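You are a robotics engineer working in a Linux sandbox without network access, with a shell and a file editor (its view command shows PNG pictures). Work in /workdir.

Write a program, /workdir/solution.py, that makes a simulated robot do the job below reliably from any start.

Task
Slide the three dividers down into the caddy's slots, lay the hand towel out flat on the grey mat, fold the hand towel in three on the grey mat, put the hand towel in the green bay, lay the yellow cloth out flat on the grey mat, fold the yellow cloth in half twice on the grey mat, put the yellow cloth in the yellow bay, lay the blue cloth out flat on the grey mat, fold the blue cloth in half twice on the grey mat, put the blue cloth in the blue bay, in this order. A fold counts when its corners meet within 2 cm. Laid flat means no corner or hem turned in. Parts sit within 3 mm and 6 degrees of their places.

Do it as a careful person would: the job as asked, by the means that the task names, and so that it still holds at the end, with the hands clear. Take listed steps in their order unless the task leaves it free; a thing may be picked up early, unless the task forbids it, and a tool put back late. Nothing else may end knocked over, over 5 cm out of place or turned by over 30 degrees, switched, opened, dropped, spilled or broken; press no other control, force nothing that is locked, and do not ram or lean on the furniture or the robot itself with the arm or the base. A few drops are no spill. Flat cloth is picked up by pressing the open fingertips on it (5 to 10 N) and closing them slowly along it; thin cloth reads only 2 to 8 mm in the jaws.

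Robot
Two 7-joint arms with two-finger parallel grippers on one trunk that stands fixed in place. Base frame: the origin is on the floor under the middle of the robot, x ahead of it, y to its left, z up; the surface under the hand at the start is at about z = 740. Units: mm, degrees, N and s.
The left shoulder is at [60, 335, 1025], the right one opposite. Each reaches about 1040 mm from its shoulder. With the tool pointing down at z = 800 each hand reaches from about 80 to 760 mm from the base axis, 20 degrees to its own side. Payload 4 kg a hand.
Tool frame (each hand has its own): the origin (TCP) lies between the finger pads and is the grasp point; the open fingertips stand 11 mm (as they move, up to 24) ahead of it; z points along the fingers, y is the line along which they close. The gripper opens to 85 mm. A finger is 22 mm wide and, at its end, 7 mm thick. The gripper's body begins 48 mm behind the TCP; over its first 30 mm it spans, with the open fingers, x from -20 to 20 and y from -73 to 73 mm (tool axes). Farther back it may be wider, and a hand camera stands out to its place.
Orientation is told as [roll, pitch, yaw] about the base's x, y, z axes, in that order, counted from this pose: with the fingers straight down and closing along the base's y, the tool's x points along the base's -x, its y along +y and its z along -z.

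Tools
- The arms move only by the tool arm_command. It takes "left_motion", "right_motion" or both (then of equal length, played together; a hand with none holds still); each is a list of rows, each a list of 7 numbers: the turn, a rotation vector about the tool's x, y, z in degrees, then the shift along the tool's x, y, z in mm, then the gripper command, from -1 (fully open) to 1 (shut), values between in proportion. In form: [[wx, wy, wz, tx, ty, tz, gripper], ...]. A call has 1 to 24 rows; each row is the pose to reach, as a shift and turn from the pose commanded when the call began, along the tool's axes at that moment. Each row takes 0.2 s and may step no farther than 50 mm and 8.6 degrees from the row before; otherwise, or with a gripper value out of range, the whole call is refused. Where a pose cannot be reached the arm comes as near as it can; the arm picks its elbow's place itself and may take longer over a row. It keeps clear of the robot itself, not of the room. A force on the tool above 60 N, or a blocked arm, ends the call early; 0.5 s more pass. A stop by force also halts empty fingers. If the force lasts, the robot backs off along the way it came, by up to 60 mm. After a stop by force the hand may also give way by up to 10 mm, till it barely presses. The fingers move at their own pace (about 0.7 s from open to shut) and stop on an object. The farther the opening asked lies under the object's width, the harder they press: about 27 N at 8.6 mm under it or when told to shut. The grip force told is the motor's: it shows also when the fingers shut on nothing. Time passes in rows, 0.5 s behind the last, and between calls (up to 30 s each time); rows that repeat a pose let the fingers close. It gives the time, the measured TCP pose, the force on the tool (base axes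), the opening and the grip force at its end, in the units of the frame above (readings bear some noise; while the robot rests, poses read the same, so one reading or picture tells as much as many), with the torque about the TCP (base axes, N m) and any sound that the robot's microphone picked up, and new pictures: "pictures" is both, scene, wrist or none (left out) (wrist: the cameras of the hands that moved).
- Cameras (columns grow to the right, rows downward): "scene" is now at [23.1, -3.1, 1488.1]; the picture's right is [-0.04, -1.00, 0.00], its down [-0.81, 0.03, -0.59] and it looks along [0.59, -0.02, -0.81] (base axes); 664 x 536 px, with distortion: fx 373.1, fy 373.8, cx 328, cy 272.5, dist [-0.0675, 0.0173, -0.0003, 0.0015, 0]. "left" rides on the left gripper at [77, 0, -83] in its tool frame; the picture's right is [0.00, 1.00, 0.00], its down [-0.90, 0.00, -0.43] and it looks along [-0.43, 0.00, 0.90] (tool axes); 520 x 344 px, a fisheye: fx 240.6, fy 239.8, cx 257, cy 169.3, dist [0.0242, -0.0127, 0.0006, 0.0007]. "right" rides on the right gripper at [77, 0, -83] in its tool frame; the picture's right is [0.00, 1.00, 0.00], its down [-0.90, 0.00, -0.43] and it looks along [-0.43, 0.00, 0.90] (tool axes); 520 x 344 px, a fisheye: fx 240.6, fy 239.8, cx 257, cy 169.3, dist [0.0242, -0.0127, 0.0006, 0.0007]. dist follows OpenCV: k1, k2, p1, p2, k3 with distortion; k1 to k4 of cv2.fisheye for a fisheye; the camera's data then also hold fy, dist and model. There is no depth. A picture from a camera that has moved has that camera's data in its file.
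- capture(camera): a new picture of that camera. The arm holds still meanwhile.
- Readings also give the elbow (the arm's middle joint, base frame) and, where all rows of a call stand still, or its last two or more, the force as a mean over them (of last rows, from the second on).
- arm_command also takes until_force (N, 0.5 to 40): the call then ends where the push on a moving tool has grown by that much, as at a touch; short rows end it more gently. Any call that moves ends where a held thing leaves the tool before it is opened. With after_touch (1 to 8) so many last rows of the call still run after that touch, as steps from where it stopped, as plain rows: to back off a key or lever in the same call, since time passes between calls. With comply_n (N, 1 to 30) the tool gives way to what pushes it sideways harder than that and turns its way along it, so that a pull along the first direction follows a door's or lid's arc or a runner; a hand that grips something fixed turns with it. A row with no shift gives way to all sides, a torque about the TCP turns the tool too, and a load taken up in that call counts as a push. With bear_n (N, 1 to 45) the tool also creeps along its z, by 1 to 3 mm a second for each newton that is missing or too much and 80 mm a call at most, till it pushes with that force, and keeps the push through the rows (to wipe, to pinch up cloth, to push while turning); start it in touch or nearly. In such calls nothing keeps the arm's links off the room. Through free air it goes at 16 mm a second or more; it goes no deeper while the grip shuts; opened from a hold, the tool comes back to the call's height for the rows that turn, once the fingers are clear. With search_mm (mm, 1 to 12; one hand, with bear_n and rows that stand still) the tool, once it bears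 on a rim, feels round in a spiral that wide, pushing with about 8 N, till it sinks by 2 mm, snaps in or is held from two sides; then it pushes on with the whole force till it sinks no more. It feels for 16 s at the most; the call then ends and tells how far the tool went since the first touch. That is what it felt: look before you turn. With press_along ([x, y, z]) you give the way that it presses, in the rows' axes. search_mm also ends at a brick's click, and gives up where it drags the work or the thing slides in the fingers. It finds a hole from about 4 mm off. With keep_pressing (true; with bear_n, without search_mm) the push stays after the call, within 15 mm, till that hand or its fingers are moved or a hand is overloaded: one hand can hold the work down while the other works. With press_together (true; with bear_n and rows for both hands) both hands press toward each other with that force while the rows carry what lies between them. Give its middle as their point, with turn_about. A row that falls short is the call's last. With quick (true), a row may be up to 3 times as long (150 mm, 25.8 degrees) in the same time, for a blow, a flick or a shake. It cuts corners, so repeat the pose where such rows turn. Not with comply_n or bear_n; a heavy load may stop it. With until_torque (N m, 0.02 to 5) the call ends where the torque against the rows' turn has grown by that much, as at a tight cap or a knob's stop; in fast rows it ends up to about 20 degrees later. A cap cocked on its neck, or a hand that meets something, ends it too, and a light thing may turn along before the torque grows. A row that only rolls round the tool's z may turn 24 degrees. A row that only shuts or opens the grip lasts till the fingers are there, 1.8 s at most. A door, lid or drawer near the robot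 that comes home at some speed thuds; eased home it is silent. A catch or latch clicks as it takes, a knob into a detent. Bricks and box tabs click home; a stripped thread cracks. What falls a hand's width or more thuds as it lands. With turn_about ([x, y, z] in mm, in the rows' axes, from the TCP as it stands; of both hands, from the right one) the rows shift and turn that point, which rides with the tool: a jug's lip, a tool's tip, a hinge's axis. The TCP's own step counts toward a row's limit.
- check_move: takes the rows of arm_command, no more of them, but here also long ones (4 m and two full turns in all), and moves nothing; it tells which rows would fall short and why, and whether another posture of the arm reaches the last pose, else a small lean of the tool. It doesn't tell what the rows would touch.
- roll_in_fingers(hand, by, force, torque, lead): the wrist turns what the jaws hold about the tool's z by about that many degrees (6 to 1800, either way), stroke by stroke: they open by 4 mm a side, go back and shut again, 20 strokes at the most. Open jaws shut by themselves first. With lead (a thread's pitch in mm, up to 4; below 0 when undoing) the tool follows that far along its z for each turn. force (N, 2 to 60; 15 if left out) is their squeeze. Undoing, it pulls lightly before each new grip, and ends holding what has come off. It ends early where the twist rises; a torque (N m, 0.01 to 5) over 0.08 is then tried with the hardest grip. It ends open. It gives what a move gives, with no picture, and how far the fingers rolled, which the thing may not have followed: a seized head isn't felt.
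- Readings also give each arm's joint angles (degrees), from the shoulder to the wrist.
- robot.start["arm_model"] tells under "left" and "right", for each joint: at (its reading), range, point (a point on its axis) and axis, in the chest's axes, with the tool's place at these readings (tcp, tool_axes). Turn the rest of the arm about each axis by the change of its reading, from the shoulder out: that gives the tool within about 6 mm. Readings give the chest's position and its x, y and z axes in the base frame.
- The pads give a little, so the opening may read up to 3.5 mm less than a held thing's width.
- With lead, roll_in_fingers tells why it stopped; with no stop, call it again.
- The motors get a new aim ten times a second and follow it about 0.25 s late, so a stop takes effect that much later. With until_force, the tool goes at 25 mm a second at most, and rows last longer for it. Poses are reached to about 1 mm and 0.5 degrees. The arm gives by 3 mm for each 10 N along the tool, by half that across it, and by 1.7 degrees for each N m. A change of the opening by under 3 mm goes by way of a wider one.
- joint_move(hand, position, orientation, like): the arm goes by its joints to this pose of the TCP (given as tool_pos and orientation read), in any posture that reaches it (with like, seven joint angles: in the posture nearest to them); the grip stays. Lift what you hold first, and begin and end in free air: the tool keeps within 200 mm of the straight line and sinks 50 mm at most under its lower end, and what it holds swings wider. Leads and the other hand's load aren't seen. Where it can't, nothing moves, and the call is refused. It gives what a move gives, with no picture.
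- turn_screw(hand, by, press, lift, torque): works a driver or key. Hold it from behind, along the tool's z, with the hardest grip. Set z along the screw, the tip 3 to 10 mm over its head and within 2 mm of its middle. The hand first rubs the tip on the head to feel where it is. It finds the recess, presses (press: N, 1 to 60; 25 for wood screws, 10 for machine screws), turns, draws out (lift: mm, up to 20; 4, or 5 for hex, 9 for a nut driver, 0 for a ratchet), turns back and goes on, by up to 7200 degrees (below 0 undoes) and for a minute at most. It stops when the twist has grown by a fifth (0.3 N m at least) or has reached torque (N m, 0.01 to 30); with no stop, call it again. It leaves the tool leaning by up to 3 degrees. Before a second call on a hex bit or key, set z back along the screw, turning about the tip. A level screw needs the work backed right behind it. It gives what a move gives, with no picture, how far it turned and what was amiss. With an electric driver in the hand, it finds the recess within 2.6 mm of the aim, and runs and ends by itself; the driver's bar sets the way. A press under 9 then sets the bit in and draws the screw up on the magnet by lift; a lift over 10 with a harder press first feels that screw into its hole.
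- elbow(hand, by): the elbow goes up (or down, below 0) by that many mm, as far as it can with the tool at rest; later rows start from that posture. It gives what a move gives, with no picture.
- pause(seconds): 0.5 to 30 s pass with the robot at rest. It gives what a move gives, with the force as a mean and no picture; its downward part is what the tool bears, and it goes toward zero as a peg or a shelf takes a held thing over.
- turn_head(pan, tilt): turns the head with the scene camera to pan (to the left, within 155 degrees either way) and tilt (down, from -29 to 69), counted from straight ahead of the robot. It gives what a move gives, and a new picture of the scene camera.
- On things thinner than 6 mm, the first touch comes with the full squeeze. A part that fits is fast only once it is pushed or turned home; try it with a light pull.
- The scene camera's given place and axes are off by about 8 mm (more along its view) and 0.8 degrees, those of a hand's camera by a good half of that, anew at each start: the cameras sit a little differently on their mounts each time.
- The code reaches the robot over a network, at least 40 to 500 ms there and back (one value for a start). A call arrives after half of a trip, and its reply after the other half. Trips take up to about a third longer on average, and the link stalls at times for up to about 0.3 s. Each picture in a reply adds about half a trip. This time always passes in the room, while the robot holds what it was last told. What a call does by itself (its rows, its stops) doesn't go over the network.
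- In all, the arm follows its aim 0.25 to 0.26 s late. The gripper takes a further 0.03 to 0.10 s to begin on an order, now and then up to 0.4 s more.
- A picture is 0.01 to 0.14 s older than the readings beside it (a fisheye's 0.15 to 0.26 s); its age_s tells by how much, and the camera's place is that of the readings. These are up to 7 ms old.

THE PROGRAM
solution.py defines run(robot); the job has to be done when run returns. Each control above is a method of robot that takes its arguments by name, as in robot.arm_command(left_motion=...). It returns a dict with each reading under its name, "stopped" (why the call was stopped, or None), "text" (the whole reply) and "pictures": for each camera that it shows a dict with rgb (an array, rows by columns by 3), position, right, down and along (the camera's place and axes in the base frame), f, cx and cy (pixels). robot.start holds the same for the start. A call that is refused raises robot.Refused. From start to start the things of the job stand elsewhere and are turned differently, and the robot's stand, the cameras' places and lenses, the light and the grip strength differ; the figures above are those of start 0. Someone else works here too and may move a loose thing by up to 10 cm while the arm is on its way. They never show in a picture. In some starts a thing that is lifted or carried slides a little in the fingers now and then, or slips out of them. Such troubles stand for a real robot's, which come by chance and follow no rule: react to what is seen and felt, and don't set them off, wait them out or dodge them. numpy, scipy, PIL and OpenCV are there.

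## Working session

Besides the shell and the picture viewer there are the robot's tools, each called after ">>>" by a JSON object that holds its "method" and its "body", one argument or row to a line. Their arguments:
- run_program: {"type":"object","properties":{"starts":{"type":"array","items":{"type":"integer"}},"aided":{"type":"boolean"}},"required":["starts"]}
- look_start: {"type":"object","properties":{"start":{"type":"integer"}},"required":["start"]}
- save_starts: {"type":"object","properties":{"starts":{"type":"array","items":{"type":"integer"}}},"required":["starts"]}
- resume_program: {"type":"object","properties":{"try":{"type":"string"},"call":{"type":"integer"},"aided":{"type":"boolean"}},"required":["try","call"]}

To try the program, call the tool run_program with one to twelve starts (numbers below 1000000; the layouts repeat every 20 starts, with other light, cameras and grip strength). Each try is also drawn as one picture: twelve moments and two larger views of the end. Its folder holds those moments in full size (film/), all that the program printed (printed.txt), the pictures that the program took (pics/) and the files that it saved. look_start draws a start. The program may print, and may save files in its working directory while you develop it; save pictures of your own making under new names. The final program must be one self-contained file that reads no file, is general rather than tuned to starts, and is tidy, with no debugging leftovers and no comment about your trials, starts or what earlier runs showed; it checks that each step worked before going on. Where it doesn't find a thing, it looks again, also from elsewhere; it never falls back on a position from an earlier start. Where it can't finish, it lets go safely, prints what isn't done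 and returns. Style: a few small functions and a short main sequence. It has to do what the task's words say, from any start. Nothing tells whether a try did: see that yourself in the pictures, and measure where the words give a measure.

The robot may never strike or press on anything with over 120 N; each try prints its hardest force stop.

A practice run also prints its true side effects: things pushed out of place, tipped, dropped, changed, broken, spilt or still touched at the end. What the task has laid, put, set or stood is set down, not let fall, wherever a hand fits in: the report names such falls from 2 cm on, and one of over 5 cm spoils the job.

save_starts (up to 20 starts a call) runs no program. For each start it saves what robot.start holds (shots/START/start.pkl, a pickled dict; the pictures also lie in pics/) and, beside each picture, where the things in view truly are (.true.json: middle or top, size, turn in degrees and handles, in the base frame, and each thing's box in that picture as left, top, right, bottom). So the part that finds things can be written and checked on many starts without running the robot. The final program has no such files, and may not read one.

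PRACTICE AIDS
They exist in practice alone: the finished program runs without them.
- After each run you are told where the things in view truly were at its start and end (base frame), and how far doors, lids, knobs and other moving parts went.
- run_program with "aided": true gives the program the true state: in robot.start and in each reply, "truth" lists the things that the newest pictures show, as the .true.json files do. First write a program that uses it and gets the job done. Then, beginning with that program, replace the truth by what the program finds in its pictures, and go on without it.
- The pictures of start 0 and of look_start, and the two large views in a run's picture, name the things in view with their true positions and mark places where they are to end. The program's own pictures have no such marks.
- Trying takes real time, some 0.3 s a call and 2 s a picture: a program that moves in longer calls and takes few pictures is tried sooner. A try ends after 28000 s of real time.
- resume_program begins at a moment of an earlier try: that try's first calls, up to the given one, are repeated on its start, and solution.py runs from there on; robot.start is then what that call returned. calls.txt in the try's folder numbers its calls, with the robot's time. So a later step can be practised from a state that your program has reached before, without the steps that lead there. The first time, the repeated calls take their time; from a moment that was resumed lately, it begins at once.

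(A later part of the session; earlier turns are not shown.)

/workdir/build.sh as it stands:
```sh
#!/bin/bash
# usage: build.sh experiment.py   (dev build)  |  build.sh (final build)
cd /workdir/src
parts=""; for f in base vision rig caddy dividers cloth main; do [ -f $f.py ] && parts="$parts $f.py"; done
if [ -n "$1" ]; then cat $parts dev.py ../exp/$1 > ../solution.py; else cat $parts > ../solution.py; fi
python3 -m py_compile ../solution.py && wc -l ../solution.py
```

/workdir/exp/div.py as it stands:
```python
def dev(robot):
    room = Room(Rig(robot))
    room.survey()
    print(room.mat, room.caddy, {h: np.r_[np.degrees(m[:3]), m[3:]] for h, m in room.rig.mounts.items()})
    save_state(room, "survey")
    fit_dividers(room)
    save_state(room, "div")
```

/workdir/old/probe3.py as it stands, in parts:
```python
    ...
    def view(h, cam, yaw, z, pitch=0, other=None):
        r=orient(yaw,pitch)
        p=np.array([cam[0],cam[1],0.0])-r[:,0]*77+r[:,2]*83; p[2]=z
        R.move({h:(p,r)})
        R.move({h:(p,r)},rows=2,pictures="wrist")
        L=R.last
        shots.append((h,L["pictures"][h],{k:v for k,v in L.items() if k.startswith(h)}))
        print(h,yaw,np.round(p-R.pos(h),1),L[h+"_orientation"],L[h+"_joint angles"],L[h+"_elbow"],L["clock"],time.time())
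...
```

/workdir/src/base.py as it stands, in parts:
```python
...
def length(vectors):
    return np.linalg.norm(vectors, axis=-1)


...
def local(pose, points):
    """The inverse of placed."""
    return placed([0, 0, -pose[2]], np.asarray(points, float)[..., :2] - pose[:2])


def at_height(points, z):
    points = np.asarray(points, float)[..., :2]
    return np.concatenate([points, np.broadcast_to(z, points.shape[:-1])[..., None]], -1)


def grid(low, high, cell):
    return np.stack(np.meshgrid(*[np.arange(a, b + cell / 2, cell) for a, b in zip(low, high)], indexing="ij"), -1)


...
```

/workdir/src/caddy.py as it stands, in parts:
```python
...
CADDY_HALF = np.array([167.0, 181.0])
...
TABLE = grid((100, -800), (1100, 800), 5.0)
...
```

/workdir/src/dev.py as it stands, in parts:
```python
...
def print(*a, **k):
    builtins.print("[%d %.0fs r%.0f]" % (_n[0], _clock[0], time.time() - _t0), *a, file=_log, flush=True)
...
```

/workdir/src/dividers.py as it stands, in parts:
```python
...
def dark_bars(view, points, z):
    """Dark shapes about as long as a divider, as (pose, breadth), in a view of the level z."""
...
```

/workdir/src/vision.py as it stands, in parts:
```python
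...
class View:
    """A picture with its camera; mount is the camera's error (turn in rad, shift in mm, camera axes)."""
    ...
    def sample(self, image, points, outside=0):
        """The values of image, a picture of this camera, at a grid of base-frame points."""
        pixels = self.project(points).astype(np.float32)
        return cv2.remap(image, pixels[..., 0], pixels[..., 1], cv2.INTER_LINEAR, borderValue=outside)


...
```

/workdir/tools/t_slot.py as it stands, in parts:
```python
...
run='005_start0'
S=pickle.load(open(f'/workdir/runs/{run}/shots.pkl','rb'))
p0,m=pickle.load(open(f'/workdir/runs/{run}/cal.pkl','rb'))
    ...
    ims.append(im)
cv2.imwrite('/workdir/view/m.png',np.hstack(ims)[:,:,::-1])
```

>>> {"method": "run_program", "body": {
  "starts": [0]
}}

```text
start 0: the program ran to its end; ended at 134 s after 54 calls; force stops 0; side effects: none; picture: runs/007_start0/film.png
truly, at the start (base frame, mm): divider middle [627.0, 308.0, 759.0], turned -86.0 degrees; divider middle [664.0, 311.0, 759.0], turned -86.0 degrees; divider middle [702.0, 313.0, 759.0], turned -86.0 degrees; hand towel middle [724.0, 56.0, 756.0]; grey mat top [660.0, -40.0, 740.0], turned 90.0 degrees; green bay top [531.0, -165.0, 744.0], turned -90.0 degrees; yellow cloth middle [752.0, -295.0, 760.0]; yellow bay top [366.0, -255.0, 744.0], turned -90.0 degrees; blue cloth middle [697.0, -147.0, 759.0]; blue bay top [366.0, -75.0, 744.0], turned -90.0 degrees; cloth caddy middle [442.0, -165.0, 757.0], turned -90.0 degrees; divider holder middle [664.0, 311.0, 748.0], turned -86.0 degrees
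truly, at the end (base frame, mm): divider middle [455.0, -257.0, 759.0], turned -90.0 degrees; divider middle [660.0, 296.0, 752.0], turned -86.0 degrees; divider middle [717.0, 315.0, 759.0], turned -86.0 degrees; hand towel middle [724.0, 56.0, 756.0]; grey mat top [660.0, -40.0, 740.0], turned 90.0 degrees; green bay top [531.0, -165.0, 744.0], turned -90.0 degrees; yellow cloth middle [752.0, -295.0, 760.0]; yellow bay top [366.0, -255.0, 744.0], turned -90.0 degrees; blue cloth middle [697.0, -147.0, 759.0]; blue bay top [366.0, -75.0, 744.0], turned -90.0 degrees; divider holder middle [679.0, 312.0, 748.0], turned -86.0 degrees; orange t-shirt middle [396.0, -517.0, 766.0]; cloth caddy middle [442.0, -165.0, 757.0], turned -90.0 degrees; shirt basket middle [520.0, -525.0, 765.0], turned -90.0 degrees; orange t-shirt middle [635.0, -509.0, 770.0]
Traceback (most recent call last):
  File "solution.py", line 604, in run
    dev(Spy(robot))
    ~~~^^^^^^^^^^^^
  File "solution.py", line 612, in dev
    fit_dividers(room)
    ~~~~~~~~~~~~^^^^^^
  File "solution.py", line 554, in fit_dividers
    insert_divider(room, slot)
    ~~~~~~~~~~~~~~^^^^^^^^^^^^
  File "solution.py", line 523, in insert_divider
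    raise Trouble("the caddy is not where it was")
<run_path>.Trouble: the caddy is not where it was
```

```bash
cd /workdir; d=$(ls -d runs/* | tail -1); cut -c1-260 $d/log.txt | head -50
```

```text
[24 63s r49] 740.7900000000001 [ 442.4 -165.     0.1] {'left': array([ 0.1,  0.5, -0.5, -1.2, -2.1, -4.7]), 'right': array([ 0. , -0. ,  0.2, -3.3,  2.1, -0.5]), 'scene': array([0., 0., 0., 0., 0., 0.])}
[24 63s r49] STATE survey
[36 88s r73] seen [ -6.2 803.4  -0.6] 0.6927536129951477 {'left': array([ 441.5, -164.9,    0.4]), 'right': array([ 441.8, -165.6,   -0.2])} [  6.4 827.4] [ 6.4 -1.3]
[37 95s r77] force [ 0.4 -0.1 -0.1] [0.0, -0.02, -0.06] None [ 0.3  0.1 -0.6  0.  -0.2 -0.2]
[38 97s r79] home [0.  1.4 6.1] None [ 0.3 -0.5 -0.9  0.   0.1 -0.2]
[41 101s r83] after (array([-3.4, -1.6, -0.3]), np.float64(0.6637727618217468))
[52 130s r104] STOP stopped in row 8 (left hand): the held thing left the tool; the commanded pose is now the measured one
[54 133s r107] Traceback (most recent call last):
  File "solution.py", line 604, in run
    dev(Spy(robot))
    ~~~^^^^^^^^^^^^
  File "solution.py", line 612, in dev
    fit_dividers(room)
    ~~~~~~~~~~~~^^^^^^
  File "solution.py", line 554, in fit_dividers
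    insert_divider(room, slot)
    ~~~~~~~~~~~~~~^^^^^^^^^^^^
  File "solution.py", line 523, in insert_divider
    raise Trouble("the caddy is not where it was")
<run_path>.Trouble: the caddy is not where it was
```

```bash
cd /workdir; d=$(ls -d runs/* | tail -1); sed -n '/^2[5-9] /,$p' $d/spy.txt | cut -c1-250 | head -30
cat > tools/pv.py <<'EOF'
import sys, cv2, numpy as np, pickle, glob
# usage: pv.py run cols scale n1 n2 ... | a-b   -> view/m.png
run=glob.glob('/workdir/runs/'+sys.argv[1]+'*')[0] if not sys.argv[1].startswith('/') else sys.argv[1]
if '_' in sys.argv[1]: run='/workdir/runs/'+sys.argv[1]
cols, sc = int(sys.argv[2]), float(sys.argv[3])
have=sorted(int(f[-8:-4]) for f in glob.glob(run+'/v/*.pkl'))
ns=[]
for a in sys.argv[4:]:
    if '-' in a: lo,hi=map(int,a.split('-')); ns+=[n for n in have if lo<=n<=hi]
    else: ns.append(int(a))
ims=[]
for n in ns:
    cam,p,*_=pickle.load(open(run+'/v/%04d.pkl'%n,'rb'))
    im=p['rgb'][:,:,::-1]
    if cam=='scene': im=im[60:404,0:520]
    im=cv2.resize(im,None,fx=sc,fy=sc,interpolation=cv2.INTER_CUBIC if sc>1 else cv2.INTER_AREA).copy()
    cv2.putText(im,'%d %s'%(n,cam[0]),(4,14),0,0.5,(0,0,255),1); ims.append(im)
H,W=ims[0].shape[:2]; rows=(len(ims)+cols-1)//cols
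M=np.zeros((H*rows,W*cols,3),np.uint8)
for k,i in enumerate(ims): M[(k//cols)*H:(k//cols+1)*H,(k%cols)*W:(k%cols+1)*W]=i
cv2.imwrite('/workdir/view/m.png',M)
EOF
python3 tools/pv.py 007 3 1 25-60
```

```text
26 arm_command {'left_motion': 12} 67.2 ([622.5, 361.6, 868.3], [0.3, 0.1, 95.6], [-0.2, 0.3, -0.9], 85.1, 0.0, [-17.4, 46.8, -27.0, 74.5, 21.4, 64.0, 72.7]) None
28 arm_command {'left_motion': 3} 69.6 ([632.7, 323.4, 812.2], [0.1, 14.9, 93.6], [0.1, 0.3, -0.8], 26.1, 0.0, [-24.5, 54.7, -34.0, 76.0, 15.0, 55.4, 81.0]) None
29 arm_command {'left_motion': 4, 'until_force': 5} 71.6 ([632.2, 322.6, 782.7], [-0.1, 14.9, 93.9], [-0.4, -0.5, 0.5], 26.1, 0.0, [-24.3, 56.9, -33.1, 77.6, 15.8, 51.4, 80.8]) None
30 arm_command {'left_motion': 5} 74.3 ([632.0, 322.6, 783.1], [-0.1, 14.9, 93.9], [0.1, -0.3, -0.6], 2.9, 21.8, [-24.3, 56.9, -33.1, 77.6, 15.8, 51.4, 80.7]) None
31 arm_command {'left_motion': 4} 76.0 ([631.1, 322.1, 830.9], [-0.1, 14.9, 93.9], [0.4, -0.1, -0.1], 2.9, 21.5, [-24.8, 52.8, -34.5, 76.0, 14.3, 56.8, 80.6]) None
32 arm_command {'left_motion': 22} 81.4 ([456.3, -249.8, 827.3], [-0.2, 15.3, 90.3], [0.1, -0.6, -0.5], 2.9, 21.8, [41.6, 58.8, -24.4, 57.9, 14.6, 53.7, 29.7]) None
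33 arm_command {'right_motion': 13} 85.0 ([328.0, -296.8, 949.2], [0.2, 0.2, 166.6], [-1.1, -0.1, 0.3], 85.2, 0.0, [8.3, 2.2, 1.3, 124.2, 0.2, 53.4, -20.5]) None
34 arm_command {'right_motion': 13} 88.5 ([280.0, -204.7, 882.7], [-0.1, -0.2, 90.0], [-0.2, 0.5, 0.2], 85.2, 0.1, [27.1, 8.3, -2.4, 134.1, 0.5, 37.4, -119.9]) None
37 arm_command {'left_motion': 19} 95.0 ([455.3, -243.3, 803.3], [0.0, 14.5, 90.2], [0.4, -1.0, -1.3], 2.9, 21.8, [41.4, 60.3, -23.9, 59.4, 15.0, 51.7, 29.9]) None
38 arm_command {'left_motion': 7, 'until_force': 12} 97.4 ([455.3, -243.9, 783.0], [0.0, 14.8, 90.2], [0.0, 1.4, 6.1], 2.9, 21.3, [41.4, 61.7, -23.7, 60.2, 15.2, 49.1, 30.0]) None
39 arm_command {'left_motion': 3} 99.7 ([455.0, -243.8, 782.7], [0.0, 14.8, 90.2], [-0.6, 0.5, 0.6], 24.0, 0.1, [41.4, 61.7, -23.7, 60.3, 15.2, 49.1, 30.0]) None
40 arm_command {'left_motion': 3} 101.3 ([454.7, -243.9, 823.5], [0.0, 14.8, 90.2], [1.1, 0.1, -0.3], 24.0, 0.1, [41.4, 58.7, -24.3, 58.8, 14.5, 53.5, 30.0]) None
42 arm_command {'right_motion': 13} 105.5 ([332.6, -306.7, 954.7], [0.0, -0.1, 173.4], [-0.2, -0.1, -0.3], 85.2, 0.1, [5.8, 2.3, 1.2, 122.8, 0.0, 55.0, -11.2]) None
43 arm_command {'right_motion': 12} 108.8 ([380.5, -398.8, 1020.6], [-0.1, 0.2, -109.9], [0.2, -0.2, -0.6], 85.2, 0.1, [-6.8, 4.7, 6.3, 106.7, -0.8, 68.8, 83.4]) None
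44 arm_command {'left_motion': 22} 114.1 ([328.0, 561.8, 1020.0], [0.0, -0.1, 130.1], [-0.7, -0.2, 0.2], 84.7, 0.1, [-38.6, 8.2, 2.8, 102.7, -0.3, 69.2, 91.3]) None
46 arm_command {'left_motion': 13} 118.3 ([669.4, 364.0, 868.5], [0.0, 0.1, 95.5], [-0.5, 0.1, -0.3], 85.2, 0.1, [-7.8, 50.1, -9.7, 62.7, 7.9, 67.8, 83.0]) None
48 arm_command {'left_motion': 3} 120.9 ([677.9, 326.0, 812.1], [0.0, 14.9, 93.6], [0.5, 0.1, 0.1], 26.3, 0.0, [-15.2, 56.4, -17.9, 64.3, 0.0, 60.9, 91.4]) None
49 arm_command {'left_motion': 4, 'until_force': 5} 123.0 ([678.4, 326.0, 783.9], [0.0, 14.9, 94.1], [0.0, 0.1, -0.9], 26.3, 0.1, [-15.1, 58.7, -17.7, 65.3, 0.2, 57.7, 91.4]) None
50 arm_command {'left_motion': 5} 125.3 ([678.3, 326.0, 783.8], [0.0, 14.9, 94.1], [0.9, -0.7, 0.9], 2.9, 21.5, [-15.1, 58.6, -17.7, 65.3, 0.2, 57.7, 91.5]) None
51 arm_command {'left_motion': 4} 127.1 ([678.1, 326.1, 831.9], [0.0, 14.8, 94.1], [0.6, 0.0, -0.5], 2.9, 21.8, [-15.3, 55.0, -18.2, 63.6, -0.1, 63.0, 90.5]) None
52 arm_command {'left_motion': 22} 129.5 ([593.0, 191.2, 836.3], [0.4, 15.3, 117.2], [0.1, -2.4, -0.1], 0.3, 22.3, [-1.0, 41.0, -13.4, 92.2, -6.3, 39.1, 59.0]) stopped in row 8 (left hand): the held thing left the tool; the commanded pose is now the 
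53 arm_command {'right_motion': 13} 132.9 ([312.4, -340.8, 883.2], [-0.1, -0.1, -179.7], [0.7, 0.6, 0.3], 85.2, 0.0, [3.1, 8.1, 6.7, 134.2, -1.6, 37.9, 5.0]) None
```

View /workdir/view/m.png

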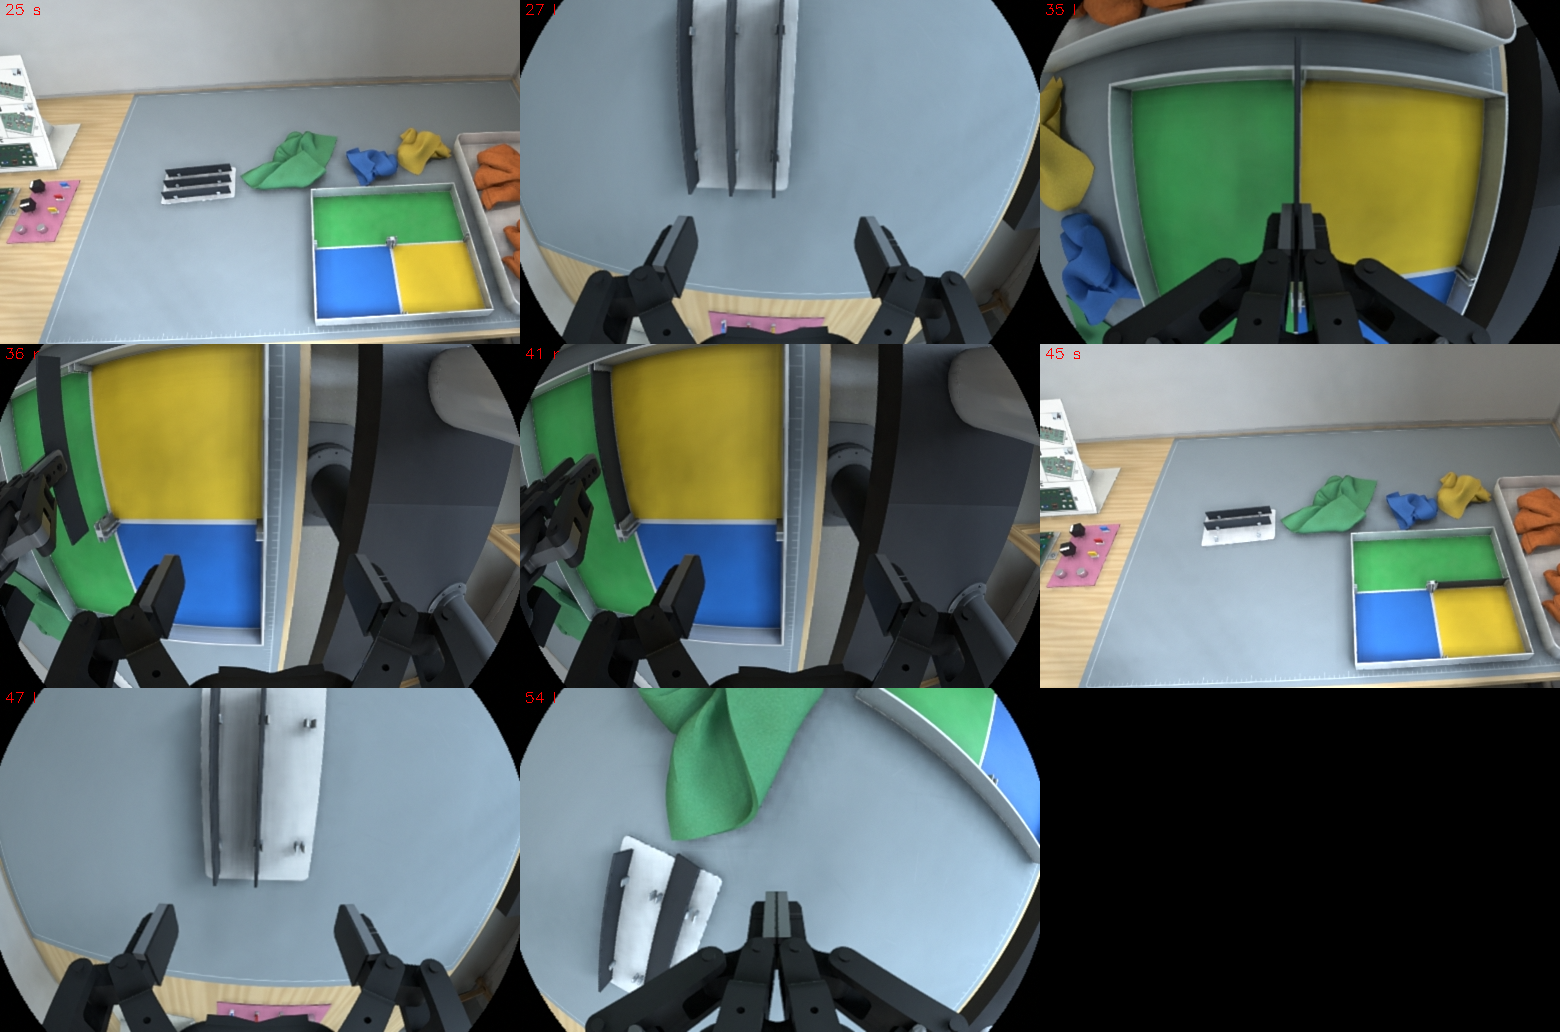

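```bash
cd /workdir; cat > tools/lib.py <<'EOF'
import glob, pickle, os
for f in ['base','vision','rig','caddy','dividers','cloth']:
    if os.path.exists(f'/workdir/src/{f}.py'): exec(open(f'/workdir/src/{f}.py').read())
np.set_printoptions(suppress=True,precision=1,linewidth=200)
def rundir(r): return '/workdir/runs/'+r if '_' in r else glob.glob('/workdir/runs/'+r+'*')[0]
def raw(run,n): return pickle.load(open(rundir(run)+'/v/%04d.pkl'%n,'rb'))
def load(run,n):
    cam,p,m,*_=raw(run,n); return View(p,m)
def numbers(run): return sorted(int(f[-8:-4]) for f in glob.glob(rundir(run)+'/v/*.pkl'))
EOF
cat > /tmp/a.py <<'EOF'
exec(open('/workdir/tools/lib.py').read())
print(numbers('007'))
for n in [4,25,45]:
    try: print(n,dark_bars(load('007',n),grid((200,-600),(950,650),2.0),759.8))
    except Exception as e: print(e)
for n in [27,47]: print(n,dark_bars(load('007',n),grid((470,120),(850,500),1.0),759.8))
EOF
python3 /tmp/a.py; cat runs/007_start0/calls.txt | sed -n '24,32p'; ls runs/007_start0/film
```

```text
[3, 8, 10, 12, 14, 17, 19, 21, 23, 25, 27, 35, 36, 41, 45, 47, 54]
[Errno 2] No such file or directory: '/workdir/runs/007_start0/v/0004.pkl'
25 [(array([ 270., -501.,   90.]), 32.0), (array([ 329.6, -534.8,  107.7]), 73.89505767822266), (array([627.2, 310.9,  95.4]), 23.646312713623047), (array([ 626., -511.,   90.]), 24.0), (array([664.4, 314. ,  94.8]), 27.405012130737305), (array([702.6, 317. ,  95.4]), 29.675247192382812)]
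45 [(array([ 270., -502.,   90.]), 32.0), (array([ 329.5, -534.4,  107.5]), 73.97793579101562), (array([ 467., -260.,   90.]), 38.0), (array([ 626., -510.,   90.]), 24.0), (array([672.9, 315. ,  95.2]), 28.066078186035156), (array([708.5, 318. ,  95.2]), 29.15251350402832)]
27 [(array([632.4, 316.9,  93.7]), 17.21553611755371), (array([665. , 319.4,  93.6]), 11.290470123291016), (array([702.7, 319.7,  93.6]), 14.549956321716309)]
47 [(array([679.2, 320. ,  93.9]), 22.4080753326416), (array([708.1, 322.3,  93.7]), 9.491323471069336)]
24 63.0 s arm_command
25 63.5 s capture
26 67.2 s arm_command
27 67.6 s capture
28 69.6 s arm_command
29 71.6 s arm_command
30 74.3 s arm_command
31 76.0 s arm_command
32 81.4 s arm_command
00_0s.png
01_6s.png
02_14s.png
03_29s.png
04_46s.png
05_63s.png
06_70s.png
07_82s.png
08_95s.png
09_109s.png
10_121s.png
11_134s.png
```

```bash
cd /workdir
cat > /tmp/a.py <<'EOF'
exec(open('/workdir/tools/lib.py').read())
def bare_mat(view, z, caddy):
    top = view.sample(view.rgb, at_height(TABLE, z)).astype(np.float32)
    logs = np.log(cv2.GaussianBlur(top, (0, 0), 0.7) + 4)
    hue = logs[..., ::2] - logs[..., 1:2]
    beyond = (np.abs(local(caddy, TABLE)) - CADDY_HALF).max(-1)
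    near = (beyond > 30) & (beyond < 250) & (length(hue) < 0.25) & (top.max(-1) > 70)
    plain = ndimage.gaussian_gradient_magnitude(logs[..., 1], 0.7) < 0.03
    mat = np.median(hue[near & plain], axis=0)
    return (length(hue - mat) < 0.075) & plain & (beyond > 5), top, mat
ims=[]
for s in [1,2,3,4,6,11,18,19,7,10,'a','b']:
    if s=='a': v=load('007',45)
    elif s=='b': v=load('007',3)
    else: v=View(pickle.load(open(f'/workdir/shots/{s}/start.pkl','rb'))['pictures']['scene'])
    m,top,ref=bare_mat(v,740,np.array([442,-165,0.])-(np.array([50,50,0]) if s==3 else 0)); print(s,ref*100,end='; ')
    im=top.astype(np.uint8); im[m]=im[m]//2+np.array([100,0,100],np.uint8)
    ims.append(cv2.resize(im[::-1,::-1,::-1],None,fx=1.3,fy=1.3))
cv2.imwrite('/workdir/view/m.png',np.vstack([np.hstack(ims[i:i+4]) for i in (0,4,8)]))
for n in [25,27,47,54,36]:
    v=load('007',n); V=v.rgb.max(2); print(n,np.percentile(V,[50,70,90]))
print(load('007',47).rgb[100,195:320:2].max(1))
EOF
python3 /tmp/a.py
```

```text
1 [-4.2  2.5]; 2 [-8.3  5.2]; 3 [-6.7  5.5]; 4 [-6.4  2.8]; 6 [-12.4   6.9]; 11 [-9.1  4.6]; 18 [-7.2 -2.2]; 19 [-13.1   2. ]; 7 [-12.5   5.9]; 10 [-11.8   5.8]; a [-8.5  6.3]; b [-8.6  6.3]; 25 [151. 191. 223.]
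27 [156. 176. 191.]
47 [160. 181. 195.]
54 [172. 187. 225.]
36 [ 93. 145. 187.]
[ 97  90  86  94 116 111 113  78  77  63  65  63 118 129 135 133 127 124 116 110 107 101  98  99  95  93  95  91  83  73  69  52  71  90 165 175 177 182 184 185 186 189 192 196 199 202 208 212 216
 219 223 225 227 229 229 229 231 234 233 234 235 237 194]
```

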